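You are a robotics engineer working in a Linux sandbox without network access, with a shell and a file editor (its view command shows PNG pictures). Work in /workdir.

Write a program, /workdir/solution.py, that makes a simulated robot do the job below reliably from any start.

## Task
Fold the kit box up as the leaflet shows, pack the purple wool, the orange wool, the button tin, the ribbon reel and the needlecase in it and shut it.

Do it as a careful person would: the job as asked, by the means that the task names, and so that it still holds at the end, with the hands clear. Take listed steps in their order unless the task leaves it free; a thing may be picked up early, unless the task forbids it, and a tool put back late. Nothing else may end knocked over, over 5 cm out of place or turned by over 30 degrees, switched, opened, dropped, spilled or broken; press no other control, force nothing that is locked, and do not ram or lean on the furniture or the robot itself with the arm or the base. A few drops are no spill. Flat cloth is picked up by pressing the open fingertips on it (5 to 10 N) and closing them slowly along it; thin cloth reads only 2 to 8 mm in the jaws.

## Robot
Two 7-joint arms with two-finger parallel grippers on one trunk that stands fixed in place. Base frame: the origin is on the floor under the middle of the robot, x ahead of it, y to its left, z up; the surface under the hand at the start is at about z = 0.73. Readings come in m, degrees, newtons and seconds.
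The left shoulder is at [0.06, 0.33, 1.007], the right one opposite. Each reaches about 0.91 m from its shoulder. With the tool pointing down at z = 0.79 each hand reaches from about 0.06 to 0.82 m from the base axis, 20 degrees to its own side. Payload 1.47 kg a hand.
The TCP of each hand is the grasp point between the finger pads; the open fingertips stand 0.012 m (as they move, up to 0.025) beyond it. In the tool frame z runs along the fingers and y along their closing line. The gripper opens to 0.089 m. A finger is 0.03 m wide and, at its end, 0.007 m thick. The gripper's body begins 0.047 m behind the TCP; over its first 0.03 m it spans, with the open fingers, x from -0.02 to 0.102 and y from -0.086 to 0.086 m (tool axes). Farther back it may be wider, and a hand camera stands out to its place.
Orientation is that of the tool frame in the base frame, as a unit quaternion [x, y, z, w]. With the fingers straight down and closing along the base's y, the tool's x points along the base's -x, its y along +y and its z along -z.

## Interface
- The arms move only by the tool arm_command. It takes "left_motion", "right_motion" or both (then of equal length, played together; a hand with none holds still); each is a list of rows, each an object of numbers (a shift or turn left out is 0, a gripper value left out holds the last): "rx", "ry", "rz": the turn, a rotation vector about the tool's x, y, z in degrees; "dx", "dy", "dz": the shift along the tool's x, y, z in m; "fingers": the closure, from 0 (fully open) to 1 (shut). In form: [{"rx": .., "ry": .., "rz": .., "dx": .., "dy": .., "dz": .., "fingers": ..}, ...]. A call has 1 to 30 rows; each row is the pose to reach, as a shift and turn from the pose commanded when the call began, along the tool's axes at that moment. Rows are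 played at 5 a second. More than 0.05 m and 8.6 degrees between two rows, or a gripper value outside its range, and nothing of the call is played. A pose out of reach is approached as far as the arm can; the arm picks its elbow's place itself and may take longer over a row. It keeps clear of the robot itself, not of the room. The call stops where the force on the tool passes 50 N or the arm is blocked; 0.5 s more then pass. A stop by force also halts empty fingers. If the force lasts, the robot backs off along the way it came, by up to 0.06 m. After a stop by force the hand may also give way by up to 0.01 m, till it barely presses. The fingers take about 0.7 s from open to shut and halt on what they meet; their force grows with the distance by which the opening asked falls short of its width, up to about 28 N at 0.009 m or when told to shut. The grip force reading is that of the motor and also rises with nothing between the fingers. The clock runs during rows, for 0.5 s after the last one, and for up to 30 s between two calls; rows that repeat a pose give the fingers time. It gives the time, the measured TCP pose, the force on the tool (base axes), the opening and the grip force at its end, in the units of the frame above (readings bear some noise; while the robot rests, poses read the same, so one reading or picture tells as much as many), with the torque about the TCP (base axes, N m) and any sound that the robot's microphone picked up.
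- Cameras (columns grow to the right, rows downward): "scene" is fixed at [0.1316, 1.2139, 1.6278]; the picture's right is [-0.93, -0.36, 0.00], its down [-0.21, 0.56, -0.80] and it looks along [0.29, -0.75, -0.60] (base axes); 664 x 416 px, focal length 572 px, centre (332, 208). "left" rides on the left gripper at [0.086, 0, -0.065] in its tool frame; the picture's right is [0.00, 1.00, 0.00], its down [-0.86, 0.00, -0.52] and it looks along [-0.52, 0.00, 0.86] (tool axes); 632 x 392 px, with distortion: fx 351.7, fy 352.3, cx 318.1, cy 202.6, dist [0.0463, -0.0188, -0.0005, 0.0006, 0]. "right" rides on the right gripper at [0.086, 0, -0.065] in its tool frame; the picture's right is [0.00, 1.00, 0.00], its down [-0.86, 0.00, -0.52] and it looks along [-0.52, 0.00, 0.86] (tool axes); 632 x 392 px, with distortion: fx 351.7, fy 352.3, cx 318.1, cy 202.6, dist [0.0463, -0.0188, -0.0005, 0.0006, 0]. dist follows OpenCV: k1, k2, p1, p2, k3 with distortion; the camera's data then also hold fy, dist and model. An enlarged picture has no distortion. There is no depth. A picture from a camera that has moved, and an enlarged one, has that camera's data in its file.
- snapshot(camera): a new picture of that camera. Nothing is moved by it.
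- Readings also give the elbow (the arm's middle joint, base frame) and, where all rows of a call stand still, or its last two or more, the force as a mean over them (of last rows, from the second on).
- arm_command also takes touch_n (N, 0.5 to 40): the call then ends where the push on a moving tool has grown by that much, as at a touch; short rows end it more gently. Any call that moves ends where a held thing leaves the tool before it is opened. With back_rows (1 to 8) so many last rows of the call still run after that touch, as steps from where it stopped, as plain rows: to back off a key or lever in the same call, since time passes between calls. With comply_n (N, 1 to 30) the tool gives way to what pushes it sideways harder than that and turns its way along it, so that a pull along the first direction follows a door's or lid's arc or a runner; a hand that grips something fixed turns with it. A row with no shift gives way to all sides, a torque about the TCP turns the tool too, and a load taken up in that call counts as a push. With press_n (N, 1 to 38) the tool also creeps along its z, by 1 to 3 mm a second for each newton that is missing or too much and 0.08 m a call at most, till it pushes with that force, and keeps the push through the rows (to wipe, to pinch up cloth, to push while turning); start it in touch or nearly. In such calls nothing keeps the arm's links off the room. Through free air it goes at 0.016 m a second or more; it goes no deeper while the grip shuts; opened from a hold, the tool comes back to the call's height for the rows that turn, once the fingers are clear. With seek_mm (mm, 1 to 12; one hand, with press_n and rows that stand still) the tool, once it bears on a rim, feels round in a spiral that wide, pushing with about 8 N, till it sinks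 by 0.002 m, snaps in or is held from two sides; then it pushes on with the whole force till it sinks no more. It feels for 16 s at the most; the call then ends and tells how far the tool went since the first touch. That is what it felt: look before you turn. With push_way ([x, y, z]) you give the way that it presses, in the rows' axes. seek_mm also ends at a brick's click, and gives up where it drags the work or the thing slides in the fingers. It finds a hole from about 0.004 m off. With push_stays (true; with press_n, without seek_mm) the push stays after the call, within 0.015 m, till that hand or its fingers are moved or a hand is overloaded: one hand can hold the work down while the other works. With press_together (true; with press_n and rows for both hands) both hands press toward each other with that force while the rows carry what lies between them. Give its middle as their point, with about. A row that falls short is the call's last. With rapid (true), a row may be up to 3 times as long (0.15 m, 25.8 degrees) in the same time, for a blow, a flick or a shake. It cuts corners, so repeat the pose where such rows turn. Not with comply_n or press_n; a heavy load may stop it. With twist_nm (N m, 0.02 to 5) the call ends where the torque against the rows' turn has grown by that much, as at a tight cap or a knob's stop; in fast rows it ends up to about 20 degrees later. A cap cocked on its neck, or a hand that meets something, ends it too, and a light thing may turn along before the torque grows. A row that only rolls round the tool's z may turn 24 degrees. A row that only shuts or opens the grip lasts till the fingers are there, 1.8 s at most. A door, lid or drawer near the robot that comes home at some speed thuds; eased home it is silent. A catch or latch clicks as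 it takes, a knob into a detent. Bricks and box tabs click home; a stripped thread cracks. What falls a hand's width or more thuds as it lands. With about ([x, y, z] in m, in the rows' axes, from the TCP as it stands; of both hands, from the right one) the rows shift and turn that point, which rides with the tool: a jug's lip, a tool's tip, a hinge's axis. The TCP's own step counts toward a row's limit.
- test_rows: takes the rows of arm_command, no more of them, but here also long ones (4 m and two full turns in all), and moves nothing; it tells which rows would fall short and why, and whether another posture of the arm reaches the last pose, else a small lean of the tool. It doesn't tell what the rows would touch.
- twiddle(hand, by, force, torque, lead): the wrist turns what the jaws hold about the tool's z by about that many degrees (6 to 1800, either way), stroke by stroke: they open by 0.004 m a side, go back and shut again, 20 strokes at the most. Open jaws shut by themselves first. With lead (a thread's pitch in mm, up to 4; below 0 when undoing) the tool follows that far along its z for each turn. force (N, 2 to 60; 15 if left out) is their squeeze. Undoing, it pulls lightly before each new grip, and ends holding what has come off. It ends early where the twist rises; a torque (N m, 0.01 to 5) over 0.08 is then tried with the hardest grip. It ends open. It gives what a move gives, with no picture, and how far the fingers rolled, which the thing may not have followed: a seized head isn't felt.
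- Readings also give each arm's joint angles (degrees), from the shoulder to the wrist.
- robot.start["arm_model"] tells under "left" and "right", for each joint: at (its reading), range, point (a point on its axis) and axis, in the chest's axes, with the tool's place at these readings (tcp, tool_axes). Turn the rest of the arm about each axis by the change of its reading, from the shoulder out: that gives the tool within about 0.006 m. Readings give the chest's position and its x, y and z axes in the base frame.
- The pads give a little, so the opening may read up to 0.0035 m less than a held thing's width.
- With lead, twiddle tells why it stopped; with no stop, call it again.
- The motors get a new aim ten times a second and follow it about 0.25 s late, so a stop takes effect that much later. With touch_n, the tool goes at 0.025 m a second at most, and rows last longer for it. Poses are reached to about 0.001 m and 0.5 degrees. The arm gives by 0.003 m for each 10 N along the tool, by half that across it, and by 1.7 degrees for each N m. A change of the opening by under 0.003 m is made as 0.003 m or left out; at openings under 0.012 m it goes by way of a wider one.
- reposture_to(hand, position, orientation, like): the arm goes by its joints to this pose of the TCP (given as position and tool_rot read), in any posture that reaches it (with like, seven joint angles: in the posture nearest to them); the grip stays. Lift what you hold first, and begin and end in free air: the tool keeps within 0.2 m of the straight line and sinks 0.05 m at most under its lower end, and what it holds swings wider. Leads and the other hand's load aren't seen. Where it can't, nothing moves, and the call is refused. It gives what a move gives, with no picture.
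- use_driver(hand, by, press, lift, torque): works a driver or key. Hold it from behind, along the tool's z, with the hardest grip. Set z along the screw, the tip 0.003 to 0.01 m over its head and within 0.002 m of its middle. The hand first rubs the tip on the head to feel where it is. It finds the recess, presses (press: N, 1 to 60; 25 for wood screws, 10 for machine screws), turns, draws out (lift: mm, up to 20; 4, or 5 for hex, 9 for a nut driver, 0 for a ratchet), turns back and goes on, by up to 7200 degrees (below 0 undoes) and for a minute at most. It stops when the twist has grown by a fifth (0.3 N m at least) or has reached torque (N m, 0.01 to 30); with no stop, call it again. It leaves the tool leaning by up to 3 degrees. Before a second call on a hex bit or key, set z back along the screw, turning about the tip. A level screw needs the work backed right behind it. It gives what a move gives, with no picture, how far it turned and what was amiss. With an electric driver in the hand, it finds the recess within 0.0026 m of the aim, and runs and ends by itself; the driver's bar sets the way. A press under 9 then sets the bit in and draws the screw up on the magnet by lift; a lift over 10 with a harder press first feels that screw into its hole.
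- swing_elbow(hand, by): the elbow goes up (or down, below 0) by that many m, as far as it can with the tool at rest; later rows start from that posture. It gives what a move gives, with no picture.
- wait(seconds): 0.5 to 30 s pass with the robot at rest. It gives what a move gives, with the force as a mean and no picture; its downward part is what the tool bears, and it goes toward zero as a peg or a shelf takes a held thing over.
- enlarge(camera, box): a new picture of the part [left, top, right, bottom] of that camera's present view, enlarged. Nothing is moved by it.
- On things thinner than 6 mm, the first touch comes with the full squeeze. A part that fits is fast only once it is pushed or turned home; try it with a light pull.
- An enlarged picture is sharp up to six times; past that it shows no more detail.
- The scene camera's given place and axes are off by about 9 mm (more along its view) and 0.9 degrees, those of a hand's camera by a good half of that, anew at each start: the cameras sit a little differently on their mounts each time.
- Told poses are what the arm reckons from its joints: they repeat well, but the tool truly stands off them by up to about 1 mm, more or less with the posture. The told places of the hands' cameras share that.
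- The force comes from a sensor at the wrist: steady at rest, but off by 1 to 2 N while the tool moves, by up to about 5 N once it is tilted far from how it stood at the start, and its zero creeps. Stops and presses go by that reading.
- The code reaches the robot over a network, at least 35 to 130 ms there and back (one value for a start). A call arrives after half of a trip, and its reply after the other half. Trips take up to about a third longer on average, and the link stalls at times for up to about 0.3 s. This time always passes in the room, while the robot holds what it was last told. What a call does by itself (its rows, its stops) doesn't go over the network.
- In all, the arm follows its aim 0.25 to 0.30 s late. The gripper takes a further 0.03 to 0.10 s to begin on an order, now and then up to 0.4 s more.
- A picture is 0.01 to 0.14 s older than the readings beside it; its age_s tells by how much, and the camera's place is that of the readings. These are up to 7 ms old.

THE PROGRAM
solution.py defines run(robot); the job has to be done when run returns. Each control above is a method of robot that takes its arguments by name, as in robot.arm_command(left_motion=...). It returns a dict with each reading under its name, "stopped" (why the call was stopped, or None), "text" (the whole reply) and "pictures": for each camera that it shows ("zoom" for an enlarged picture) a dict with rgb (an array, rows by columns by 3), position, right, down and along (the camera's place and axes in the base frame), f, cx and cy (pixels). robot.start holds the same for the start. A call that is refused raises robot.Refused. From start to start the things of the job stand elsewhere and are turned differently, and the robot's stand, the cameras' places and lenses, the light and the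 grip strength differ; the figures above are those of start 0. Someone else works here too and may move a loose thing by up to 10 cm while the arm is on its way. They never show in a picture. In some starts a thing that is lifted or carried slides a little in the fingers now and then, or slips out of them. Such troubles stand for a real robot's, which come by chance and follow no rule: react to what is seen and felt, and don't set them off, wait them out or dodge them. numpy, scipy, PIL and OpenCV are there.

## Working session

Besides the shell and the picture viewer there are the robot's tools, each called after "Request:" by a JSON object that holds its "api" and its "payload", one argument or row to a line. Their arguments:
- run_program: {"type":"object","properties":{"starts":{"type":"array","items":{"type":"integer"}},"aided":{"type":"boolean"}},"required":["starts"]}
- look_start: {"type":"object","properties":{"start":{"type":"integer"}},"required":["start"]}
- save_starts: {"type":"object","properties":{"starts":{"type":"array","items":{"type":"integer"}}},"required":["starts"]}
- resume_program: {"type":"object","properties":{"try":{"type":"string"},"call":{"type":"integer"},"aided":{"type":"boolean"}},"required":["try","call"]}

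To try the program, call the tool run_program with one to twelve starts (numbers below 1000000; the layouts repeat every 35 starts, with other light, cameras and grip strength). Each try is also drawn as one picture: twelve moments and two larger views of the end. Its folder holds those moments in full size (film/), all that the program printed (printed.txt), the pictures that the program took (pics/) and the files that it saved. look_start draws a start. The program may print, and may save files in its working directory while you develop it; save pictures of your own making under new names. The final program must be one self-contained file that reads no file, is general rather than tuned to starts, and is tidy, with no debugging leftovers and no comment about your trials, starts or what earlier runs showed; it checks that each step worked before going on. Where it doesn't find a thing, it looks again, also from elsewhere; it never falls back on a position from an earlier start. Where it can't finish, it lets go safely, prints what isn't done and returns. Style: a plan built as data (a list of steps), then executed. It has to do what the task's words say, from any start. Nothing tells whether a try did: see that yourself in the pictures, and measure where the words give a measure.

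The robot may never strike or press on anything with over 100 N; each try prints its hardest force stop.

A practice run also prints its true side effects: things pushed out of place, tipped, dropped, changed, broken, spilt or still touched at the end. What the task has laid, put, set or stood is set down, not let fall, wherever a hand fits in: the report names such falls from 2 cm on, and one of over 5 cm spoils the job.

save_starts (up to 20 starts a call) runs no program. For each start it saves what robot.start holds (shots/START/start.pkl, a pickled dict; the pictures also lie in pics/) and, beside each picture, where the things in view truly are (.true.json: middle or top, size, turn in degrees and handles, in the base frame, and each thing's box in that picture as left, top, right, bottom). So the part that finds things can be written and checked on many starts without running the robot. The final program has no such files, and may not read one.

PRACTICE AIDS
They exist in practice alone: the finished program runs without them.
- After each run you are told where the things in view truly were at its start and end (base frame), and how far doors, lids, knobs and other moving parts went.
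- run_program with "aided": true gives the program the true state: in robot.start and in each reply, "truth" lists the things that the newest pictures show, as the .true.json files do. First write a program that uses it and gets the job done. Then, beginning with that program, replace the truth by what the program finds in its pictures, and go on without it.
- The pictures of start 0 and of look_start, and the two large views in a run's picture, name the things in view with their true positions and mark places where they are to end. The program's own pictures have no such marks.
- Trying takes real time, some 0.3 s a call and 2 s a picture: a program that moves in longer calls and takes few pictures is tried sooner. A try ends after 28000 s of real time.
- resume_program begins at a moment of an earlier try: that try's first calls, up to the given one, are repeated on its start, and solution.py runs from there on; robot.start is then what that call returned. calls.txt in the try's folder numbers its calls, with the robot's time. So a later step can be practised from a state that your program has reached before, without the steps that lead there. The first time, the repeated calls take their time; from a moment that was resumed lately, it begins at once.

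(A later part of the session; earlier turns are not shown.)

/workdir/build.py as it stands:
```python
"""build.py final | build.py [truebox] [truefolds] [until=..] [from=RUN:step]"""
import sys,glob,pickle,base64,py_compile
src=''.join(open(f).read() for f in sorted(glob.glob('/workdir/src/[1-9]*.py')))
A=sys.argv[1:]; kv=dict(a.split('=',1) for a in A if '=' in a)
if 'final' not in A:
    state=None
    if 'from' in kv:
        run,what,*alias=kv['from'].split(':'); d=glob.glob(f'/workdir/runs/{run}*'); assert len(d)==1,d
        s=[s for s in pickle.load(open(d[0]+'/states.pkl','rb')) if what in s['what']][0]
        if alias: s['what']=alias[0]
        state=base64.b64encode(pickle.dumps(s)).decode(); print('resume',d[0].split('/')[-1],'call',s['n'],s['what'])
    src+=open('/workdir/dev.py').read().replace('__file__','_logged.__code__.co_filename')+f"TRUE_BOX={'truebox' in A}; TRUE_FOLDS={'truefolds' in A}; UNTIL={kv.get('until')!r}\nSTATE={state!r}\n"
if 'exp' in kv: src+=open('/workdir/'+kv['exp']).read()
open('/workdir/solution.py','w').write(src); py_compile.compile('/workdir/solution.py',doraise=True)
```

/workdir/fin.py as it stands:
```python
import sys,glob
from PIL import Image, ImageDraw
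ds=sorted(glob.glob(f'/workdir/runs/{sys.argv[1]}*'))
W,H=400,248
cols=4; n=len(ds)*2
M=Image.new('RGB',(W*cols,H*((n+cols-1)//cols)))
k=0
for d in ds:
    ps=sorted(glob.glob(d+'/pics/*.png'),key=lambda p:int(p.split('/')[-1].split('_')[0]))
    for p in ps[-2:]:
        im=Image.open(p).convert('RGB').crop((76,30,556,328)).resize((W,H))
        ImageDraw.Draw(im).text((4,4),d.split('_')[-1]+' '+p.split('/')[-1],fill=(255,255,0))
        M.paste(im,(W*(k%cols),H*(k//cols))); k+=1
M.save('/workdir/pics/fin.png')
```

```bash
cd /workdir && python3 fin.py 120; ls runs/120_start17516/; grep -h -i -E 'fell|fall|drop|slip|moved|push' runs/1{19,20}_start*/printed.txt | head; for r in 120_start17872 120_start21001 119_start16511; do echo $r; cat runs/$r/printed.txt; done; sed -n 1,12p runs/120_start17872/calls.txt; cat runs/120_start17872/pics/$(ls runs/120_start17872/pics | grep json | sed -n 20p) | head -c 700
```

```text
calls.txt
film
film.png
pics
printed.txt
solution.py
120_start17872
raise the right side: the crease stands at 24 degrees
fold the left wing: the crease stands at -3 degrees
The box is folded, packed and shut.
120_start21001
raise the right side: the crease stands at 27 degrees
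pack the orange wool: the orange wool is not in the grip
pack the button tin: the button tin is not in the grip
The box is folded, packed and shut.
119_start16511
raise the right side: the crease stands at 24 degrees
The box is folded, packed and shut.
1 4.0 s reposture_to
2 5.0 s arm_command
3 9.0 s reposture_to
4 10.0 s arm_command
5 10.0 s snapshot
6 11.7 s arm_command
7 13.2 s arm_command
8 13.3 s snapshot
9 14.9 s arm_command
10 15.0 s snapshot
11 17.9 s reposture_to
12 18.9 s arm_command
{"position": [0.4884, 0.1082, 1.0602], "right": [-0.0002, -1.0, 0.0006], "down": [-0.9944, 0.0003, 0.1058], "along": [-0.1058, -0.0005, -0.9944], "f": 351.7, "cx": 318.1, "cy": 202.6, "fy": 352.3, "dist": [0.0463, -0.0188, -0.0005, 0.0006, 0], "model": "radial", "age_s": 0.091}
```

View /workdir/pics/fin.png

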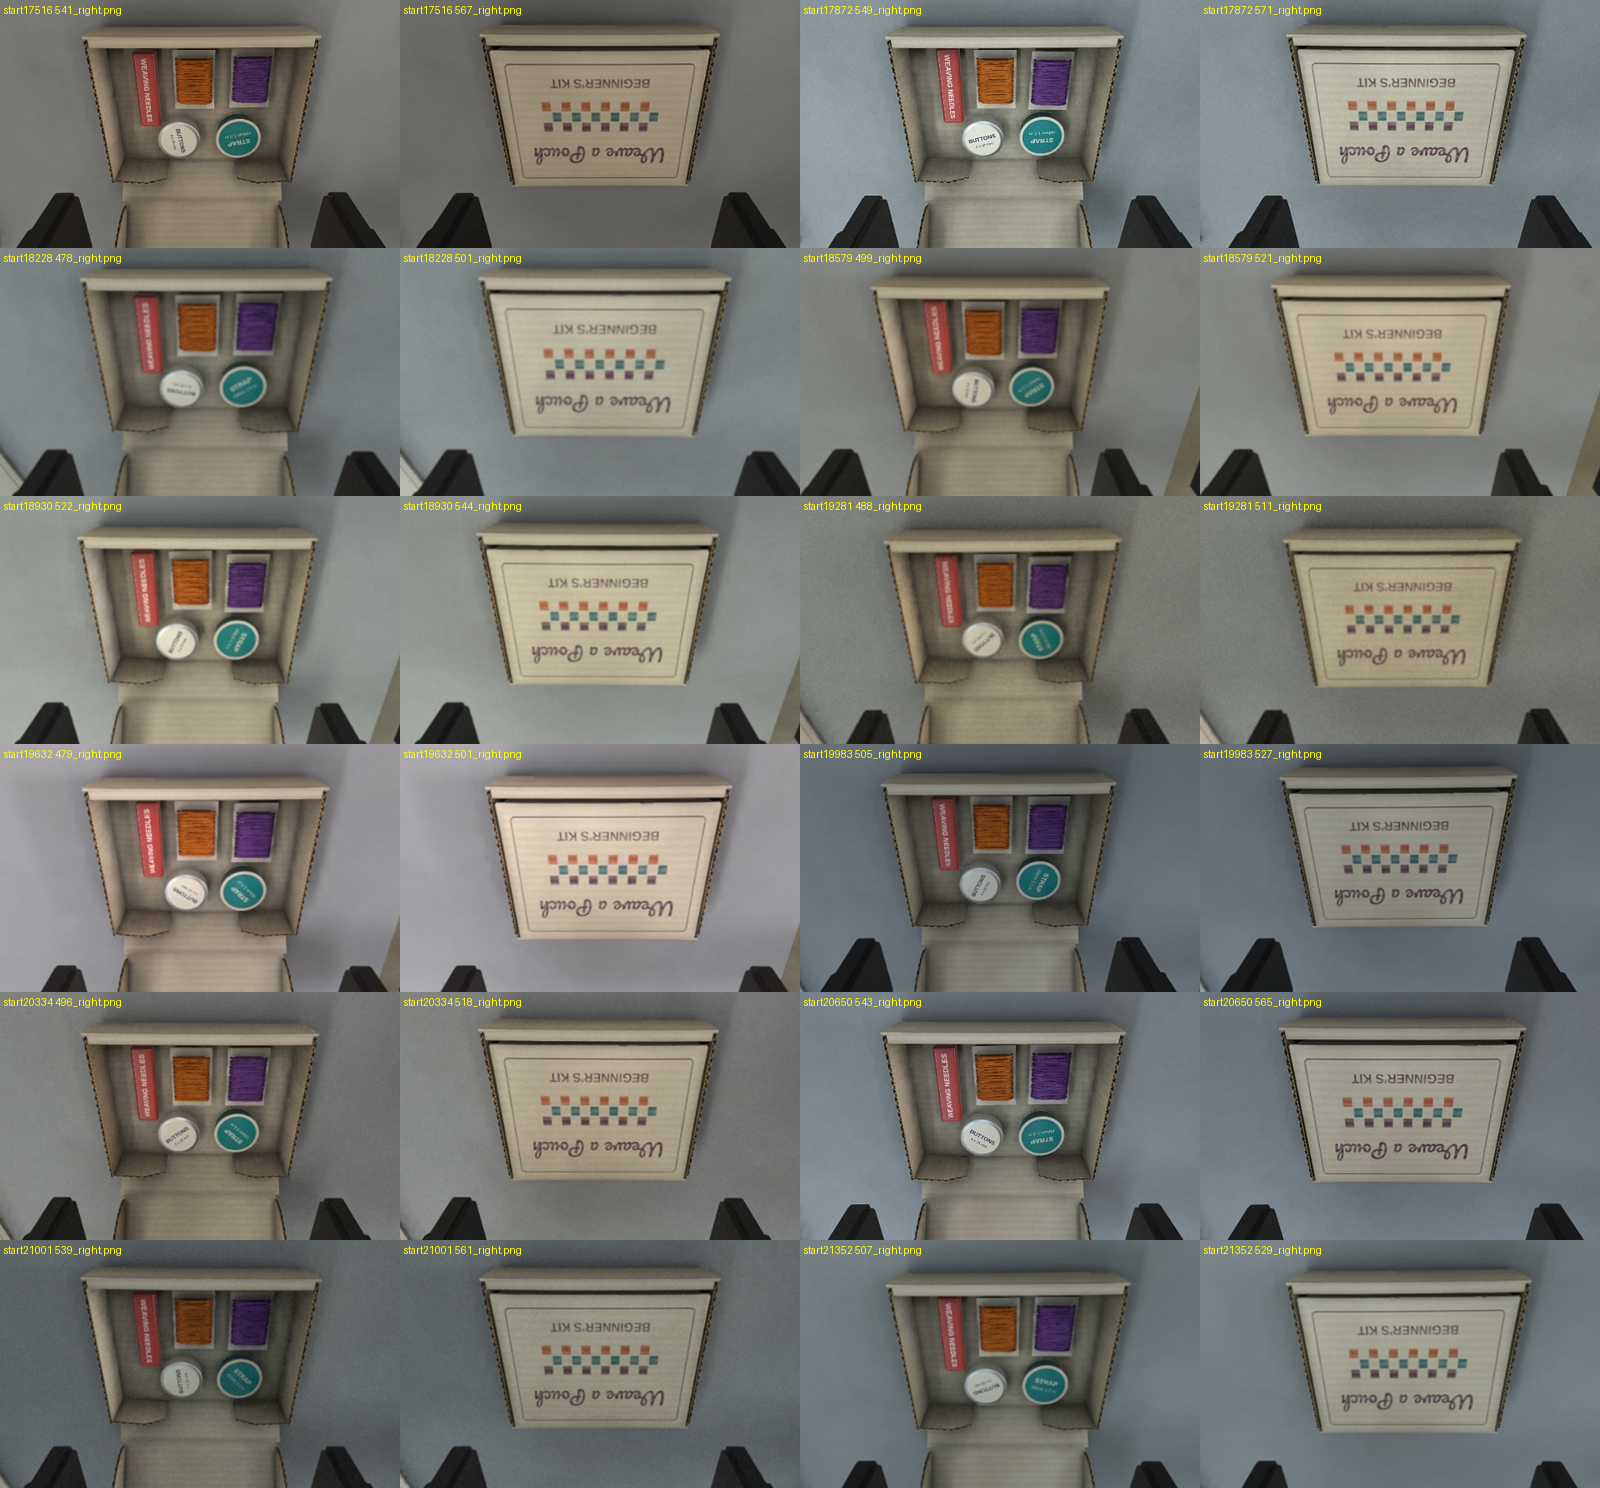

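```bash
cd /workdir && rm -rf src_120 && cp -r src src_120 && cat dev.py && cat lk.sh lf.sh && python3 build.py
```

```text
# ================================================================ development overlay
import builtins, inspect, pickle, base64, traceback, time
_log = open('log.txt', 'w'); _det = open('detail.txt', 'w')
D = dict(n=0, truth={}, cur={}, old={}, job=None, t=0, states=[], shots=[])
def print(*a):
    builtins.print(f"[{D['t']:.0f} #{D['n']}]", *a, file=_log, flush=True); builtins.print('   >>', *a, file=_det, flush=True)
_NM = {'front wall': 'front', 'wall top': 'top', 'inner wall': 'inner', 'back wall': 'back', 'lid': 'lid', 'lid flap': 'flap'}
for _w, _s in (('left', -1), ('right', 1)):
    _NM.update({_w + ' side': ('side', _s), _w + ' lid wing': ('wing', _s), _w + ' front ear': ('ear', _s, -1), _w + ' back ear': ('ear', _s, 1)})
def _short(k): return k[:3] if isinstance(k, str) else k[0][0] + ''.join('+' if x > 0 else '-' for x in k[1:])
def _tf(name):
    t = D['truth'].get(name)
    return t and Frame(*np.array(t['centre'][:2]) * 1000, t['yaw'])
def _tfolds(src='truth'): return {_NM[n[8:]]: t['now'] for n, t in D[src].items() if n[8:] in _NM}
def _err(F, name='kit box', span=360):
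    G = _tf(name)
    return '' if not G or not F else 'err(%.1f %.1f %.1f)' % (*G.into(F.origin)[:2], wrap(F.yaw - G.yaw, span))
def _note(r):
    if r.get('truth') is not None:
        D['cur'] = {t['name']: t for t in r['truth']}; D['truth'].update(D['cur'])
    D['t'] = r.get('time_s', D['t'])
_call = Arms.call
def _logged(self, control, **kw):
    r = _call(self, control, **kw); D['n'] += 1; _note(r)
    who = [f for f in inspect.stack(0)[1:9] if f.function not in ('play', 'move', 'go', '<dictcomp>', '_logged', '_recorded', 'call', 'carry_out', 'run', '_carry', '_run') and f.filename == __file__ if True]
    B = D['job'].box if D['job'] and D['job'].box else ROOM
    o = f"#{D['n']} {D['t']:.1f} " + '<'.join(f'{f.function}:{f.lineno}' for f in who[:2])
    if control not in ('snapshot', 'enlarge'):
        for h in HANDS:
            f = B.rot.inv().apply(r.get(h + '_mean force', r[h + '_contact_force']))
            if np.linalg.norm(f) > 1.2: o += f" {h[0].upper()}(%.0f %.0f %.0f)" % tuple(f)
            if h + '_motion' in kw: o += f" w{r[h + '_opening'] * 1000:.1f}"
    for f in who:
        L = f.frame.f_locals
        if f.function == 'catch_edge' and 'table' in L:
            d = np.array(r[L['hand'] + '_position']) * 1000 - L['pad'](0, L['table']).position
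            o += ' @%.1f,%.1f T%.1f' % (d @ L['outward'], d[2], L['table'])
    for k, v in _tfolds('cur').items():
        if abs(v - D['old'].get(k, 0)) > 1.5: o += f' {_short(k)}={v:.0f}'; D['old'][k] = v
    for k in ('kit box', *THINGS):
        t = D['cur'].get(k)
        if t:
            now = np.r_[np.array(t['centre']) * 1000, t['yaw'], t['tilt']]
            if np.abs(now - D['old'].get(k, now + 9)).max() > 1.5:
                D['old'][k] = now; G = _tf('kit box')
                p = G.into(now[:3]) if k != 'kit box' and G and np.linalg.norm(G.origin - now[:3]) < 130 else now[:3] - (0, 0, TABLE)
                o += f' {k[:3].upper()}[%.0f %.0f %.0f y%.0f t%.0f]' % (*p, *now[3:])
    if r.get('stopped'): o += ' STOP ' + r['stopped'][11:75]
    o += ''.join(' ' + l[:150] for l in r.get('text', '').split('\n') if 'heard' in l or 'out of reach' in l)
    builtins.print(o, file=_det, flush=True)
    if control == 'snapshot' and D['job']:
        j = D['job']; fr = lambda F: F and (*F.origin[:2], F.yaw)
        D['shots'].append(dict(n=D['n'], hand=kw['camera'], who=[f.function for f in who], box=fr(j.box), folds=dict(j.folds), mount=self.mounts[kw['camera']].copy(),
                               truth=dict(D['truth']), cur=list(D['cur']), tfolds=_tfolds(), things={k: fr(v) for k, v in j.things.items()}, step=D.get('step')))
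        pickle.dump(D['shots'], open('shots.pkl', 'wb'))
    return r
Arms.call = _logged
_fit = fit
def fit(shots, frame, folds, *a, **k):
    out = _fit(shots, frame, folds, *a, **k)
    D['fits'] = D.get('fits', []) + ['%s %d/%d' % (_err(out[0]), out[2], out[3])]
    if inspect.stack(0)[1].function != '<genexpr>': print('  fit %.0f %.0f %.1f' % (*out[0].origin[:2], out[0].yaw), D['fits'][-1])
    return out
_likeliest = likeliest_fold
def likeliest_fold(shot, frame, folds, name, *a):
    x = _likeliest(shot, frame, folds, name, *a); t = _tfolds().get(name)
    print('  fold', name, x, 'true', t)
    return t if TRUE_FOLDS and t is not None else x
_find = find_thing
def find_thing(shot, name, middle, half, *a):
    F = _find(shot, name, middle, half, *a)
    if half < 200 or not F: print('  thing', name, F and np.round([*F.origin[:2], F.yaw]), _err(F, name, 180))
    return F
_recognise = recognise
def recognise(job, shot):
    folds = job.folds
    ok = _recognise(job, shot); G = _tf('kit box')
    print('  box %.0f %.0f %.1f' % (*job.box.origin[:2], job.box.yaw), ok, *D['fits'][-2:])
    if TRUE_BOX and G and not (ok and job.box.near(G, 4, 2)):
        print('  ** box replaced by the truth'); job.box = G; job.folds = {**folds, **{k: v for k, v in _tfolds().items() if k in folds}}; return True
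    return ok
_HOLDS = [None, BASE_BY_RIGHT, BASE_BY_LEFT, FRONT_WALL, LID, TRAY]
_carry = carry_out
def carry_out(job, step):
    fr = lambda F: F and (*F.origin[:2], F.yaw); D['step'] = step.what
    D['states'].append(dict(what=step.what, n=D['n'], box=fr(job.box), folds=dict(job.folds), things={k: fr(v) for k, v in job.things.items()},
        hold=[i for i, h in enumerate(_HOLDS) if h is job.hold][0], mounts={h: m.copy() for h, m in job.arms.mounts.items()},
        aim={h: (p.position, p.rot.as_quat(), p.opening) for h, p in job.arms.aim.items()}, truth=dict(D['truth']),
        extra={k: v for k, v in vars(job).items() if k not in ('arms', 'box', 'folds', 'things', 'hold', 'carried') and not isinstance(v, (Frame, Grasp))}))
    pickle.dump(D['states'], open('states.pkl', 'wb'))
    if UNTIL and UNTIL in step.what: raise SystemExit
    print('==', step.what, '(cpu %.0f)' % time.process_time())
    return _carry(job, step)
_Job = Job
def Job(robot):
    job = D['job'] = _Job(robot); _note(robot.start)
    if STATE:
        s = pickle.loads(base64.b64decode(STATE)); D['n'] = s['n']; D['truth'] = {**s['truth'], **D['truth']}
        job.box = s['box'] and Frame(*s['box']); job.folds = s['folds']; job.things = {k: Frame(*v) for k, v in s['things'].items()}; job.hold = _HOLDS[s['hold']]
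        vars(job).update(s['extra'])
        for h in HANDS:
            job.arms.mounts[h][:] = s['mounts'][h]; p, q, w = s['aim'][h]; job.arms.aim[h] = Pose(p, Rotation.from_quat(q), w)
        del PLAN[:[x.what for x in PLAN].index(s['what'])]
    return job
_run = run
def run(robot):
    try: _run(robot)
    except SystemExit: pass
    except Exception: print(traceback.format_exc()[-900:])
    print('end', ' '.join(f'{_short(k)}={v:.0f}' for k, v in _tfolds().items()))
_play = Arms.play
def _recorded(self, paths, **o):
    pk = lambda p: (p.position, p.rot.as_quat(), p.opening)
    before = {h: pk(self.measured(h)) for h in HANDS}
    try: return _play(self, paths, **o)
    finally:
        who = [f.function for f in inspect.stack(0)[1:7] if f.function not in ('move', 'go', 'carry_out', '_run', 'run')]
        D.setdefault('paths', []).append(dict(n=D['n'], step=D.get('step'), who=who, before=before, paths={h: [pk(p) for p in v] for h, v in paths.items()}, touch='touch_n' in o,
            after={h: pk(self.measured(h)) for h in HANDS}, q={h: self.reply[h + '_joint angles'] for h in HANDS}))
        pickle.dump(D['paths'], open('paths.pkl', 'wb'))
Arms.play = _recorded
#!/bin/bash
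for d in /workdir/runs/$1*; do echo "-- ${d##*/}"; grep -v ">>" $d/detail.txt | grep "lock_front\|seat_tabs\|roll_inner" | cut -d' ' -f3- | sed 's/\(lock_front\|seat_tabs\|roll_inner_wall\):[0-9]*<*//g; s/ KIT\[[^]]*\]//; s/STOP.*left the tool.*/sl/; s/L([-0-9 ]*)//; s/ e[+-][+-]=[-0-9]*//g; s/ s[+-]=[0-9]*//g; s/press:[0-9]*</P/; s/inn=/i/; s/top=/t/; s/fro=/f/; s/The microphone//' | grep -v "travel\|look" | tr '\n' '|' | sed 's/  */ /g' ; echo; done
#!/bin/bash
for d in /workdir/runs/$1*; do echo "-- ${d##*/}"; grep -v ">>" $d/detail.txt | grep "lift_edge\|catch_edge" | grep -v "travel" | sed 's/.*changed by as much.*/\n/; s/catch_edge:[0-9]*<lift_edge:[0-9]*//; s/lift_edge:[0-9]*<//; s/press:[0-9]*<catch_edge:[0-9]*/P/; s/STOP row \([0-9]*\).*/S\1/; s/ [A-Z][A-Z][A-Z]\[[^]]*\]//g; s/ e[+-][+-]=[-0-9]*//g; s/:[0-9]* / /; s/[LR]([-0-9 ]* [23][0-9])//; s/ w[0-9][0-9.]*//; s/ T[-0-9.]*//' | cut -d' ' -f3- | sed 's/fold_//; s/raise_//; s/crease_//' | awk '{ if ($0=="") printf "\n"; else printf "%s|", $0 }' | sed 's/  */ /g' | grep -v "^$"; echo; done
```

Request:
{"api": "run_program", "payload": {
  "starts": [17872,21001,17516,16511],
  "aided": true
}}

```text
start 17872: the program ran to its end; ended at 892 s after 483 calls; force stops 0; side effects: none; picture: runs/121_start17872/film.png
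truly, at the start (base frame, m): kit box middle [0.61, 0.131, 0.731], turned -2.0 degrees; purple wool middle [0.822, -0.216, 0.739], turned 102.0 degrees; kit box inside top [0.61, 0.133, 0.733], turned -2.0 degrees; orange wool middle [0.523, -0.156, 0.739], turned -173.0 degrees; button tin middle [0.607, -0.154, 0.739], turned -57.0 degrees; ribbon reel middle [0.639, -0.255, 0.738], turned 100.0 degrees; needlecase middle [0.425, -0.055, 0.738], turned -155.0 degrees; kit box left side middle [0.489, 0.136, 0.731], turned to 0.0 degrees (shut 90.0, open 0.0); kit box left front ear middle [0.485, 0.033, 0.731], turned to -0.0 degrees (shut 90.0, open 0.0); kit box front wall middle [0.606, 0.03, 0.731], turned to -0.0 degrees (shut 90.0, open 0.0); kit box wall top middle [0.605, 0.002, 0.731], turned to -0.0 degrees (shut 90.0, open 0.0); kit box inner wall middle [0.604, -0.026, 0.731], turned to -0.0 degrees (shut 90.0, open 0.0); kit box left back ear middle [0.493, 0.236, 0.731], turned to 0.0 degrees (shut 90.0, open 0.0); kit box back wall middle [0.614, 0.232, 0.731], turned to -0.0 degrees (shut 90.0, open 0.0); kit box right side middle [0.731, 0.126, 0.731], turned to 0.0 degrees (shut 90.0, open 0.0); kit box right front ear middle [0.727, 0.024, 0.731], turned to -0.0 degrees (shut 90.0, open 0.0)
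truly, at the end (base frame, m): kit box middle [0.48, 0.158, 0.731], turned -4.0 degrees; kit box inside top [0.48, 0.16, 0.733], turned -4.0 degrees; kit box left back ear middle [0.416, 0.237, 0.756], turned to 89.4 degrees (shut 90.0, open 0.0); kit box back wall middle [0.485, 0.236, 0.756], turned to 87.4 degrees (shut 90.0, open 0.0); kit box left lid wing middle [0.388, 0.169, 0.761], turned to 89.4 degrees (shut 90.0, open 0.0); kit box lid middle [0.48, 0.165, 0.78], turned to 92.9 degrees (shut 90.0, open 0.0); kit box left side middle [0.383, 0.165, 0.756], turned to 90.2 degrees (shut 90.0, open 0.0); kit box right back ear middle [0.554, 0.226, 0.756], turned to 89.4 degrees (shut 90.0, open 0.0); kit box wall top middle [0.474, 0.085, 0.781], turned to 88.2 degrees (shut 90.0, open 0.0); kit box front wall middle [0.474, 0.082, 0.756], turned to 89.4 degrees (shut 90.0, open 0.0); kit box left front ear middle [0.407, 0.09, 0.756], turned to 89.6 degrees (shut 90.0, open 0.0); kit box inner wall middle [0.474, 0.089, 0.757], turned to 91.0 degrees (shut 90.0, open 0.0); kit box lid flap middle [0.475, 0.093, 0.759], turned to 86.8 degrees (shut 90.0, open 0.0); kit box right front ear middle [0.541, 0.08, 0.756], turned to 89.6 degrees (shut 90.0, open 0.0); heddle block middle [0.5, 0.69, 0.75], turned -90.0 degrees; kit box right lid wing middle [0.572, 0.156, 0.761], turned to 89.1 degrees (shut 90.0, open 0.0)
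truly, parts that move: kit box left side turns from 90 (shut) to 0 (open) degrees: 0 at the start, 0 to 161.6 on the way, 90.2 at the end; kit box left front ear turns from 90 (shut) to 0 (open) degrees: -0 at the start, -78.9 to 150.1 on the way, 89.6 at the end; kit box front wall turns from 90 (shut) to 0 (open) degrees: -0 at the start, -0 to 90.7 on the way, 89.4 at the end; kit box wall top turns from 90 (shut) to 0 (open) degrees: -0 at the start, -0 to 98.9 on the way, 88.2 at the end; kit box inner wall turns from 90 (shut) to 0 (open) degrees: -0 at the start, -0 to 108.9 on the way, 91 at the end; kit box left back ear turns from 90 (shut) to 0 (open) degrees: 0 at the start, -78.9 to 150.8 on the way, 89.4 at the end; kit box back wall turns from 90 (shut) to 0 (open) degrees: -0 at the start, -0.1 to 90.5 on the way, 87.4 at the end; kit box right side turns from 90 (shut) to 0 (open) degrees: 0 at the start, 0 to 161.1 on the way, 90.3 at the end

start 21001: the program ran to its end; ended at 875 s after 462 calls; force stops 0; side effects: none; picture: runs/121_start21001/film.png
truly, at the start (base frame, m): kit box middle [0.582, 0.168, 0.731], turned -1.0 degrees; purple wool middle [0.721, -0.167, 0.739], turned -151.0 degrees; kit box inside top [0.582, 0.17, 0.733], turned -1.0 degrees; orange wool middle [0.59, -0.181, 0.739], turned 147.0 degrees; button tin middle [0.704, -0.083, 0.739], turned 28.0 degrees; ribbon reel middle [0.859, -0.07, 0.738], turned -125.0 degrees; needlecase middle [0.439, -0.026, 0.738], turned -103.0 degrees; kit box back wall middle [0.584, 0.269, 0.731], turned to -0.0 degrees (shut 90.0, open 0.0); kit box left back ear middle [0.464, 0.272, 0.731], turned to 0.0 degrees (shut 90.0, open 0.0); kit box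 left side middle [0.461, 0.171, 0.731], turned to 0.0 degrees (shut 90.0, open 0.0); kit box right back ear middle [0.705, 0.266, 0.731], turned to 0.0 degrees (shut 90.0, open 0.0); kit box lid middle [0.587, 0.365, 0.731], turned to 0.0 degrees (shut 90.0, open 0.0); kit box right side middle [0.703, 0.165, 0.731], turned to 0.0 degrees (shut 90.0, open 0.0); kit box front wall middle [0.579, 0.067, 0.731], turned to -0.0 degrees (shut 90.0, open 0.0); kit box left lid wing middle [0.476, 0.371, 0.731], turned to 0.0 degrees (shut 90.0, open 0.0); kit box wall top middle [0.579, 0.039, 0.731], turned to -0.0 degrees (shut 90.0, open 0.0)
truly, at the end (base frame, m): kit box middle [0.477, 0.17, 0.731], turned -3.0 degrees; kit box inside top [0.477, 0.172, 0.733], turned -3.0 degrees; button tin middle [0.504, 0.207, 0.742], turned -85.0 degrees; ribbon reel middle [0.438, 0.211, 0.741], turned 124.0 degrees; kit box left back ear middle [0.412, 0.247, 0.756], turned to 89.4 degrees (shut 90.0, open 0.0); kit box back wall middle [0.481, 0.247, 0.756], turned to 87.5 degrees (shut 90.0, open 0.0); kit box left lid wing middle [0.385, 0.179, 0.76], turned to 89.7 degrees (shut 90.0, open 0.0); kit box lid middle [0.477, 0.177, 0.779], turned to 93.6 degrees (shut 90.0, open 0.0); kit box left side middle [0.38, 0.175, 0.756], turned to 89.9 degrees (shut 90.0, open 0.0); kit box right back ear middle [0.55, 0.24, 0.756], turned to 89.4 degrees (shut 90.0, open 0.0); kit box wall top middle [0.473, 0.096, 0.78], turned to 91.1 degrees (shut 90.0, open 0.0); kit box front wall middle [0.473, 0.093, 0.756], turned to 89.4 degrees (shut 90.0, open 0.0); kit box left front ear middle [0.406, 0.1, 0.756], turned to 89.6 degrees (shut 90.0, open 0.0); kit box inner wall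 middle [0.473, 0.1, 0.756], turned to 88.0 degrees (shut 90.0, open 0.0); kit box lid flap middle [0.473, 0.105, 0.758], turned to 86.1 degrees (shut 90.0, open 0.0); kit box right lid wing middle [0.569, 0.169, 0.76], turned to 89.6 degrees (shut 90.0, open 0.0)
truly, parts that move: kit box back wall turns from 90 (shut) to 0 (open) degrees: -0 at the start, -0 to 90.5 on the way, 87.5 at the end; kit box left back ear turns from 90 (shut) to 0 (open) degrees: 0 at the start, -78.9 to 154.2 on the way, 89.4 at the end; kit box left side turns from 90 (shut) to 0 (open) degrees: 0 at the start, 0 to 161.6 on the way, 89.9 at the end; kit box right back ear turns from 90 (shut) to 0 (open) degrees: 0 at the start, -78.9 to 150.3 on the way, 89.4 at the end; kit box lid turns from 90 (shut) to 0 (open) degrees: 0 at the start, -2.1 to 93.6 on the way, 93.6 at the end; kit box right side turns from 90 (shut) to 0 (open) degrees: 0 at the start, 0 to 161.5 on the way, 89.9 at the end; kit box front wall turns from 90 (shut) to 0 (open) degrees: -0 at the start, -0 to 90.6 on the way, 89.4 at the end; kit box left lid wing turns from 90 (shut) to 0 (open) degrees: 0 at the start, 0 to 172 on the way, 89.7 at the end

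start 17516: the program ran to its end; ended at 940 s after 512 calls; force stops 0; side effects: none; picture: runs/121_start17516/film.png
truly, at the start (base frame, m): kit box middle [0.57, 0.187, 0.731], turned 30.0 degrees; purple wool middle [0.53, -0.093, 0.739], turned 173.0 degrees; kit box inside top [0.569, 0.189, 0.733], turned 30.0 degrees; orange wool middle [0.803, -0.264, 0.739], turned 130.0 degrees; button tin middle [0.715, -0.093, 0.739], turned -111.0 degrees; ribbon reel middle [0.611, -0.195, 0.738], turned -128.0 degrees; needlecase middle [0.869, -0.177, 0.738], turned 90.0 degrees; kit box left side middle [0.465, 0.127, 0.731], turned to 0.0 degrees (shut 90.0, open 0.0); kit box left back ear middle [0.415, 0.214, 0.731], turned to 0.0 degrees (shut 90.0, open 0.0); kit box left front ear middle [0.516, 0.038, 0.731], turned to -0.0 degrees (shut 90.0, open 0.0); kit box back wall middle [0.52, 0.275, 0.731], turned to -0.0 degrees (shut 90.0, open 0.0); kit box front wall middle [0.621, 0.1, 0.731], turned to -0.0 degrees (shut 90.0, open 0.0); kit box wall top middle [0.635, 0.075, 0.731], turned to -0.0 degrees (shut 90.0, open 0.0); kit box left lid wing middle [0.374, 0.306, 0.731], turned to 0.0 degrees (shut 90.0, open 0.0); kit box inner wall middle [0.648, 0.052, 0.731], turned to -0.0 degrees (shut 90.0, open 0.0); kit box lid middle [0.472, 0.358, 0.731], turned to 0.0 degrees (shut 90.0, open 0.0)
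truly, at the end (base frame, m): kit box middle [0.475, 0.164, 0.731], turned -4.0 degrees; purple wool middle [0.422, 0.139, 0.742], turned 87.0 degrees; kit box inside top [0.475, 0.166, 0.733], turned -4.0 degrees; button tin middle [0.501, 0.201, 0.742], turned 135.0 degrees; kit box left back ear middle [0.411, 0.242, 0.756], turned to 89.4 degrees (shut 90.0, open 0.0); kit box back wall middle [0.48, 0.241, 0.756], turned to 87.4 degrees (shut 90.0, open 0.0); kit box left lid wing middle [0.383, 0.174, 0.761], turned to 89.6 degrees (shut 90.0, open 0.0); kit box lid middle [0.475, 0.171, 0.78], turned to 92.8 degrees (shut 90.0, open 0.0); kit box left side middle [0.378, 0.17, 0.756], turned to 89.9 degrees (shut 90.0, open 0.0); kit box right back ear middle [0.548, 0.233, 0.756], turned to 89.4 degrees (shut 90.0, open 0.0); kit box wall top middle [0.47, 0.09, 0.781], turned to 88.8 degrees (shut 90.0, open 0.0); kit box front wall middle [0.47, 0.087, 0.756], turned to 89.4 degrees (shut 90.0, open 0.0); kit box left front ear middle [0.403, 0.095, 0.756], turned to 89.6 degrees (shut 90.0, open 0.0); kit box inner wall middle [0.47, 0.094, 0.757], turned to 90.3 degrees (shut 90.0, open 0.0); kit box lid flap middle [0.471, 0.099, 0.76], turned to 86.9 degrees (shut 90.0, open 0.0); heddle block middle [0.5, 0.69, 0.75], turned -90.0 degrees
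truly, parts that move: kit box left side turns from 90 (shut) to 0 (open) degrees: 0 at the start, 0 to 161.6 on the way, 89.9 at the end; kit box left back ear turns from 90 (shut) to 0 (open) degrees: 0 at the start, -78.9 to 153.8 on the way, 89.4 at the end; kit box left front ear turns from 90 (shut) to 0 (open) degrees: -0 at the start, -78.9 to 151.2 on the way, 89.6 at the end; kit box back wall turns from 90 (shut) to 0 (open) degrees: -0 at the start, -0 to 90.5 on the way, 87.4 at the end; kit box front wall turns from 90 (shut) to 0 (open) degrees: -0 at the start, -0 to 90.6 on the way, 89.4 at the end; kit box wall top turns from 90 (shut) to 0 (open) degrees: -0 at the start, -0.1 to 98.4 on the way, 88.8 at the end; kit box left lid wing turns from 90 (shut) to 0 (open) degrees: 0 at the start, 0 to 172 on the way, 89.6 at the end; kit box inner wall turns from 90 (shut) to 0 (open) degrees: -0 at the start, -0 to 110 on the way, 90.3 at the end

start 16511: the program ran to its end; ended at 907 s after 480 calls; force stops 0; side effects: none; picture: runs/121_start16511/film.png
truly, at the start (base frame, m): kit box middle [0.583, 0.168, 0.731], turned 15.0 degrees; purple wool middle [0.57, -0.182, 0.739], turned -170.0 degrees; kit box inside top [0.583, 0.17, 0.733], turned 15.0 degrees; orange wool middle [0.484, -0.072, 0.739], turned -67.0 degrees; button tin middle [0.798, -0.015, 0.739], turned 92.0 degrees; ribbon reel middle [0.706, -0.043, 0.738], turned 151.0 degrees; needlecase middle [0.801, -0.105, 0.738], turned -151.0 degrees; kit box left front ear middle [0.493, 0.037, 0.731], turned to -0.0 degrees (shut 90.0, open 0.0); kit box left back ear middle [0.44, 0.233, 0.731], turned to 0.0 degrees (shut 90.0, open 0.0); kit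 box inner wall middle [0.624, 0.017, 0.731], turned to -0.0 degrees (shut 90.0, open 0.0); kit box left side middle [0.466, 0.136, 0.731], turned to 0.0 degrees (shut 90.0, open 0.0); kit box left lid wing middle [0.423, 0.332, 0.731], turned to 0.0 degrees (shut 90.0, open 0.0); kit box wall top middle [0.617, 0.043, 0.731], turned to -0.0 degrees (shut 90.0, open 0.0); kit box back wall middle [0.556, 0.266, 0.731], turned to -0.0 degrees (shut 90.0, open 0.0); kit box front wall middle [0.61, 0.07, 0.731], turned to -0.0 degrees (shut 90.0, open 0.0); kit box lid middle [0.531, 0.358, 0.731], turned to 0.0 degrees (shut 90.0, open 0.0)
truly, at the end (base frame, m): kit box middle [0.479, 0.163, 0.731], turned -4.0 degrees; kit box inside top [0.479, 0.165, 0.733], turned -4.0 degrees; orange wool middle [0.485, 0.135, 0.742], turned -94.0 degrees; button tin middle [0.506, 0.201, 0.742], turned -27.0 degrees; needlecase middle [0.532, 0.137, 0.741], turned 85.0 degrees; kit box left back ear middle [0.416, 0.242, 0.756], turned to 89.4 degrees (shut 90.0, open 0.0); kit box back wall middle [0.485, 0.24, 0.756], turned to 87.4 degrees (shut 90.0, open 0.0); kit box left lid wing middle [0.387, 0.174, 0.762], turned to 89.6 degrees (shut 90.0, open 0.0); kit box lid middle [0.479, 0.17, 0.78], turned to 92.7 degrees (shut 90.0, open 0.0); kit box left side middle [0.382, 0.17, 0.756], turned to 89.8 degrees (shut 90.0, open 0.0); kit box right back ear middle [0.553, 0.231, 0.756], turned to 89.4 degrees (shut 90.0, open 0.0); kit box wall top middle [0.473, 0.09, 0.781], turned to 88.8 degrees (shut 90.0, open 0.0); kit box front wall middle [0.473, 0.086, 0.756], turned to 89.4 degrees (shut 90.0, open 0.0); kit box left front ear middle [0.406, 0.095, 0.756],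 turned to 89.6 degrees (shut 90.0, open 0.0); kit box inner wall middle [0.473, 0.093, 0.757], turned to 90.3 degrees (shut 90.0, open 0.0); kit box lid flap middle [0.474, 0.098, 0.76], turned to 86.9 degrees (shut 90.0, open 0.0)
truly, parts that move: kit box left front ear turns from 90 (shut) to 0 (open) degrees: -0 at the start, -78.9 to 152.4 on the way, 89.6 at the end; kit box left back ear turns from 90 (shut) to 0 (open) degrees: 0 at the start, -78.8 to 149.6 on the way, 89.4 at the end; kit box inner wall turns from 90 (shut) to 0 (open) degrees: -0 at the start, -0 to 109.2 on the way, 90.3 at the end; kit box left side turns from 90 (shut) to 0 (open) degrees: 0 at the start, 0 to 161.6 on the way, 89.8 at the end; kit box left lid wing turns from 90 (shut) to 0 (open) degrees: 0 at the start, 0 to 172 on the way, 89.6 at the end; kit box wall top turns from 90 (shut) to 0 (open) degrees: -0 at the start, -0 to 98.5 on the way, 88.8 at the end; kit box back wall turns from 90 (shut) to 0 (open) degrees: -0 at the start, -0.1 to 90.5 on the way, 87.4 at the end; kit box front wall turns from 90 (shut) to 0 (open) degrees: -0 at the start, -0 to 90.6 on the way, 89.4 at the end
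```

```bash
cd /workdir && for d in runs/121*; do echo "-- $d"; grep -v -E '==|  (box|fold|fit|thing)' $d/log.txt; done; ./lf.sh 121 | cut -c1-420
```

```text
-- runs/121_start16511
[907 #480] The box is folded, packed and shut.
[907 #480] end e--=90 e-+=89 inn=90 s-=90 w-=90 top=89 bac=87 fro=89 lid=93 fla=87 w+=90 e++=89 s+=90 e+-=90
-- runs/121_start17516
[146 #84] raise the right side: the crease stands at 27 degrees
[685 #360] pack the orange wool: the orange wool is not in the grip
[844 #461] pack the needlecase: the needlecase is not in the grip
[940 #512] The box is folded, packed and shut.
[940 #512] end s-=90 e-+=89 e--=90 bac=87 fro=89 top=89 w-=90 inn=90 lid=93 e++=89 s+=90 w+=89 fla=87 e+-=90
-- runs/121_start17872
[189 #111] raise the right side: the crease stands at 24 degrees
[892 #482] The box is folded, packed and shut.
[892 #482] end s-=90 e--=90 fro=89 top=88 inn=91 e-+=89 bac=87 s+=90 e+-=90 w-=89 lid=93 fla=87 w+=89 e++=89
-- runs/121_start21001
[768 #406] pack the needlecase: the needlecase is not in the grip
[875 #462] The box is folded, packed and shut.
[875 #462] end bac=88 e-+=89 s-=90 e++=89 lid=94 s+=90 fro=89 w-=90 top=91 inn=88 e--=90 fla=86 w+=90 e+-=90
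-- 121_start16511
catch_edge:994<<genexpr> L(3 -0 3) @-0.9,-1.1|P L(10 -1 0) @-1.7,-0.5|side L(9 -0 8) s+=59|
catch_edge:994<<genexpr> L(-3 -1 4) @0.4,-0.5|P L(-10 -1 6) @-1.0,-1.6|catch_edge:1005<<genexpr> L(-11 -1 3) @-0.9,-1.4|P L(-11 -1 3) @-1.0,-1.3|side L(-10 -1 9) s-=59|
catch_edge:994<<genexpr> R(-1 -3 3) @-0.5,-0.3|P R(-3 -9 6) @-2.1,-1.5|catch_edge:1005<<genexpr> R(-2 -10 5) @-2.1,-1.3|P R(-2 -11 5) @-2.2,-1.1|catch_edge:1005<<genexpr> R(-2 -10 3) @-2.2,-1.1|P R(-2 -11 3) @-2.9,-1.2|front R(-1 -3 1) inn=23 top=33 fro=45|
catch_edge:994<<genexpr> L(0 -0 3) @-0.3,-0.3|P L(10 0 -0) @-2.5,0.1 w+=2|wing L(9 -1 6) w+=60|
catch_edge:994<<genexpr> L(-5 0 4) @-0.4,-0.7|P L(-9 0 6) @-1.4,-1.6|catch_edge:1005<<genexpr> L(-11 -0 4) @-1.4,-1.5|P L(-11 0 4) @-1.3,-1.3|wing L(-14 -0 13) w-=60|
catch_edge:994<<genexpr> L(-1 0 4) @-1.0,-0.7|P L(1 9 1) @-4.0,-1.2|flap L(-2 10 8) fla=60|

-- 121_start17516
catch_edge:994<<genexpr> L(0 -1 4) @0.1,-0.8|P L(10 -1 1) @-1.7,0.4 s+=2|side L(9 -1 8) s+=59|
catch_edge:994<<genexpr> L(1 -1 4) @-0.5,-0.3|P L(3 -0 4) @-13.8,-0.6 s+=42|catch_edge:1000<<genexpr> @6.3,5.8 s+=40|
catch_edge:994<<genexpr> L(0 0 4) @-0.0,-0.5|P L(3 -0 4) @-13.9,-0.5 s+=42|catch_edge:1000<<genexpr> @6.7,6.3 s+=40|
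catch_edge:994<<genexpr> L(2 0 4) @0.1,-0.6|P L(3 0 4) @-11.9,-1.0|catch_edge:1000<<genexpr> @6.5,6.0|side L(2 -1 -1) s+=68|
catch_edge:994<<genexpr> L(-4 1 3) @-0.3,-0.4|P L(-10 0 4) @-1.5,-1.6|catch_edge:1005<<genexpr> L(-10 -0 3) @-1.3,-1.3|P L(-11 0 4) @-1.6,-1.5|catch_edge:1005<<genexpr> L(-9 1 2) @-1.3,-1.1|P L(-11 0 2) @-1.6,-1.2|side L(-10 1 10) s-=61|
catch_edge:994<<genexpr> R(-0 -2 5) @0.6,-0.1|P R(-2 -8 6) @-1.2,-1.2|catch_edge:1005<<genexpr> R(-2 -10 4) @-1.2,-1.1|P R(-1 -11 5) @-1.5,-1.0|catch_edge:1005<<genexpr> R(-1 -10 4) @-1.5,-1.0|P R(-1 -11 4) @-1.9,-1.0|front R(0 -1 2) inn=26 top=27 fro=49|
catch_edge:994<<genexpr> L(0 -1 4) @-0.2,-0.8|P L(10 0 0) @-2.1,0.0 w+=2|wing L(9 -1 7) w+=59|
catch_edge:994<<genexpr> L(-4 -1 7) @0.5,-0.7|P L(-9 -2 9) @-2.4,-1.9|catch_edge:1005<<genexpr> L(-9 -1 1) @-1.7,-1.4|P L(-10 -1 2) @-2.1,-1.8|wing L(-13 -2 16) w-=63|
catch_edge:994<<genexpr> L(-2 1 3) @-1.1,-0.5|P L(-0 9 1) @-2.2,-1.2|flap L(-4 10 9) fla=59|

-- 121_start17872
catch_edge:994<<genexpr> L(1 1 4) @-0.1,-0.2|P L(10 1 1) @-2.0,0.5 s+=2|side L(9 1 7) s+=59|
catch_edge:994<<genexpr> L(1 1 4) @-0.4,-0.8|P L(3 1 4) @-14.5,-0.9 s+=43|catch_edge:1000<<genexpr> @7.3,6.0 s+=40|
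catch_edge:994<<genexpr> L(2 0 4) @0.1,-0.2|P L(3 0 5) @-11.3,-0.3|catch_edge:1000<<genexpr> @6.9,6.3|
catch_edge:994<<genexpr> L(2 0 3) @-0.3,-1.0|P L(2 0 4) @-12.4,-0.8|catch_edge:1000<<genexpr> @7.6,6.2|side L(2 -1 -0) s+=68|
catch_edge:994<<genexpr> L(-3 -1 7) @-0.2,-0.3|P L(-9 -1 8) @-1.9,-2.0|catch_edge:1005<<genexpr> L(-10 -1 4) @-1.7,-1.7|P L(-11 -1 3) @-2.0,-1.7|side L(-9 1 11) s-=63|
catch_edge:994<<genexpr> R(-1 -3 5) @1.0,-0.3|P R(-2 -9 7) @-1.4,-1.7|catch_edge:1005<<genexpr> R(-3 -11 6) @-1.4,-1.7|P R(-3 -11 6) @-1.6,-1.6|catch_edge:1005<<genexpr> R(-1 -10 4) @-1.3,-1.3|P R(-1 -11 4) @-1.7,-1.4|front R(-0 -3 2) inn=21 top=41 fro=41|
catch_edge:994<<genexpr> L(1 1 4) @-0.2,-1.0|P L(10 1 1) @-2.4,-0.6 w+=2|wing L(9 2 7) w+=59|
catch_edge:994<<genexpr> L(-3 0 8) @-0.1,-0.2|P L(-8 2 9) @-2.5,-1.4|catch_edge:1005<<genexpr> L(-10 2 6) @-2.2,-1.1|P L(-11 2 5) @-2.5,-1.2|catch_edge:1005<<genexpr> L(-10 2 2) @-1.9,-0.9|P L(-11 3 2) @-2.0,-0.9|wing L(-9 -0 15) w-=69|
catch_edge:994<<genexpr> L(-1 1 4) @-1.0,-0.4|P L(1 9 1) @-2.5,-1.2|flap L(-2 10 8) fla=58|

-- 121_start21001
catch_edge:994<<genexpr> L(4 0 2) @0.4,-1.3|P L(10 -0 0) @-0.9,-0.6|side L(9 1 7) s+=59|
catch_edge:994<<genexpr> L(-2 -0 4) @0.4,-0.4|P L(-8 0 4) @-3.3,-1.9|catch_edge:1005<<genexpr> L(-11 0 3) @-3.4,-1.8|P L(-11 0 3) @-3.5,-1.8|side L(-11 -0 11) s-=60|
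catch_edge:994<<genexpr> R(-0 -5 3) @0.9,-1.3|P R(-2 -10 5) @0.0,-2.1|catch_edge:1005<<genexpr> R(-1 -10 3) @-0.2,-2.1|P R(-1 -11 3) @-0.4,-2.1|front R(-1 -2 2) S3|lift_edge R(1 -6 -0)|front R(-0 -3 2) inn=15 top=28 fro=50|
catch_edge:994<<genexpr> L(1 0 4) @1.0,-0.7|P L(10 0 0) @-0.4,-0.1 w+=2|wing L(9 0 7) w+=59|
catch_edge:994<<genexpr> L(-1 0 4) @-1.2,-0.8|P L(-9 1 7) @-4.5,-2.3|catch_edge:1005<<genexpr> L(-10 1 3) @-4.3,-2.2|P L(-10 2 3) @-4.3,-2.2|wing L(-13 0 16) w-=62|
catch_edge:994<<genexpr> L(-1 1 4) @-0.2,-1.0|P L(0 9 1) @-3.4,-0.9|flap L(-4 10 9) fla=60|
```

```bash
cd /workdir && for s in 17872 17516; do echo "-- $s"; grep -n -A22 '== raise the right side' runs/121_start$s/detail.txt | tail -16 | cut -c1-200; done; echo; grep -B9 -A2 'not in the grip' runs/121_start17516/detail.txt runs/121_start21001/detail.txt | cut -d- -f2- | cut -c1-220
```

```text
-- 17872
111-#98 162.0 look:443<look_at_box:582
112-   >>   fit 491 168 -3.1 err(0.9 -0.3 -0.1) 765/895
113-   >>   fit 491 168 -3.1 err(0.9 -0.3 -0.1) 765/895
114-   >>   box 491 168 -3.1 True err(0.9 -0.3 -0.1) 765/895 err(0.9 -0.3 -0.1) 765/895
115-#99 164.4 travel:526<lift_edge:1012 w79.6 R(-2 -1 35)
116-#100 165.9 catch_edge:989<<genexpr>:1013 w79.6 R(-2 -1 35) STOP row 4 (left hand): the force on the tool changed by as much as w
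117-#101 167.4 catch_edge:994<<genexpr>:1013 L(1 1 4) w80.0 R(-1 -1 35) @-0.1,-0.2 T0.2
118-#102 169.2 press:502<catch_edge:996 L(10 1 1) w81.6 R(-2 -1 35) @-2.0,0.5 T0.2 s+=2
119-#103 172.8 lift_edge:1015<raise_side:1038 L(9 1 7) w82.0 R(-2 -1 35) s+=59
120-#104 176.2 bend_over:1028<raise_side:1039 w79.6 R(-2 -1 35) s+=40
121-#105 182.5 press:502<bend_over:1030 L(-3 -1 29) w86.4 R(-1 -0 34)
122-#106 184.1 bend_over:1031<raise_side:1039 w79.2 R(-1 -0 35) STOP row 5 (left hand): the held thing left the tool; the commanded p
123-#107 185.2 bend_over:1031 w79.2 R(-1 -0 35)
124-#108 186.6 bend_over:1031<raise_side:1039 w79.2 R(-1 -1 35)
125-#109 187.6 rise:507<travel:525 w79.2 R(-1 -0 35)
126-#110 189.2 travel:526<look_at_box:581 w88.8 R(-1 -0 34)
-- 17516
83-#71 117.9 look:443<look_at_box:582
84-   >>   fit 486 168 -3.1 err(0.4 -0.1 -0.1) 765/895
85-   >>   fit 486 168 -3.1 err(0.4 -0.1 -0.1) 765/895
86-   >>   box 486 168 -3.1 True err(0.4 -0.1 -0.1) 765/895 err(0.4 -0.1 -0.1) 765/895
87-#72 120.4 travel:526<lift_edge:1012 w79.6 R(0 2 34)
88-#73 121.8 catch_edge:989<<genexpr>:1013 w79.6 R(0 1 34) STOP row 4 (left hand): the force on the tool changed by as much as w
89-#74 123.5 catch_edge:994<<genexpr>:1013 L(0 -1 4) w80.0 R(0 1 34) @0.1,-0.8 T0.5
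90-#75 125.3 press:502<catch_edge:996 L(10 -1 1) w81.6 R(-0 1 35) @-1.7,0.4 T0.5 s+=2
91-#76 129.0 lift_edge:1015<raise_side:1038 L(9 -1 8) w82.4 R(-0 1 34) s+=59
92-#77 132.4 bend_over:1028<raise_side:1039 w79.6 R(-1 1 35) s+=40
93-#78 138.8 press:502<bend_over:1030 L(-4 -1 29) w86.8 R(0 2 34)
94-#79 140.2 bend_over:1031<raise_side:1039 w80.0 R(-0 1 34) STOP row 5 (left hand): the held thing left the tool; the commanded p
95-#80 141.3 bend_over:1031 w80.0 R(-1 1 35)
96-#81 142.8 bend_over:1031<raise_side:1039 w80.0 R(-0 1 35)
97-#82 143.8 rise:507<travel:525 w80.0 R(-0 1 34)
98-#83 145.5 travel:526<look_at_box:581 w88.8 R(-0 1 35)

#353 671.9 look:443<approach:713
   >>   thing orange wool [ 718. -259.  131.] err(1.9 0.5 -0.2)
#354 673.1 pick_up:731<pack:839 w70.0
#355 676.0 pick_up:732<pack:839 w70.0
#356 678.3 fingers:497<pick_up:734 w42.0
#357 679.5 carry:742<pick_up:737 w42.0 ORA[720 -260 35 y131 t0]
#358 683.3 carry:742<pack:844 w32.0 ORA[547 -53 9 y99 t0] STOP row 15 (right hand): the held thing left the tool; the commanded
#359 684.3 carry:742 w32.0
#360 685.2 carry:742<pack:844 w32.0
runs/121_start17516/detail.txt:   >> pack the orange wool: the orange wool is not in the grip
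#361 686.7 fingers:497<let_go:1325 w42.0
#362 688.4 rise:507<let_go:1326 w42.0
-
#454 834.2 swing:516<travel:524
#455 835.7 travel:526<approach:712 w88.8
#456 835.7 look:443<approach:713
   >>   thing needlecase [ 720. -178.   92.] err(1.5 1.1 -0.1)
#457 836.9 pick_up:731<pack:839 R(0 1 1) w50.0
#458 839.7 pick_up:732<pack:839 w50.0
#459 841.6 fingers:497<pick_up:734 w22.0 NEE[719 -179 8 y92 t0]
#460 843.1 carry:742<pick_up:737 w12.0 STOP row 3 (right hand): the held thing left the tool; the commanded 
#461 843.9 carry:742 w12.0
runs/121_start17516/detail.txt:   >> pack the needlecase: the needlecase is not in the grip
#462 845.5 fingers:497<let_go:1325 w22.0
#463 847.3 rise:507<let_go:1326 w22.0
-
#400 760.5 swing:516<travel:524
#401 762.0 travel:526<approach:712 w88.8
#402 762.0 look:443<approach:713
   >>   thing needlecase [ 449. -102.   68.] err(1.5 -1.1 -0.2)
#403 762.0 look:443<pack:834
   >>   thing needlecase None 
#404 763.4 pick_up:731<pack:839 w50.4
#405 766.2 pick_up:732<pack:839 w50.4 NEE[527 -123 8 y-112 t0]
#406 768.1 fingers:497<pick_up:734 w12.3
runs/121_start21001/detail.txt:   >> pack the needlecase: the needlecase is not in the grip
#407 769.7 fingers:497<let_go:1325 w22.4
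#408 771.4 rise:507<let_go:1326 w22.4
```

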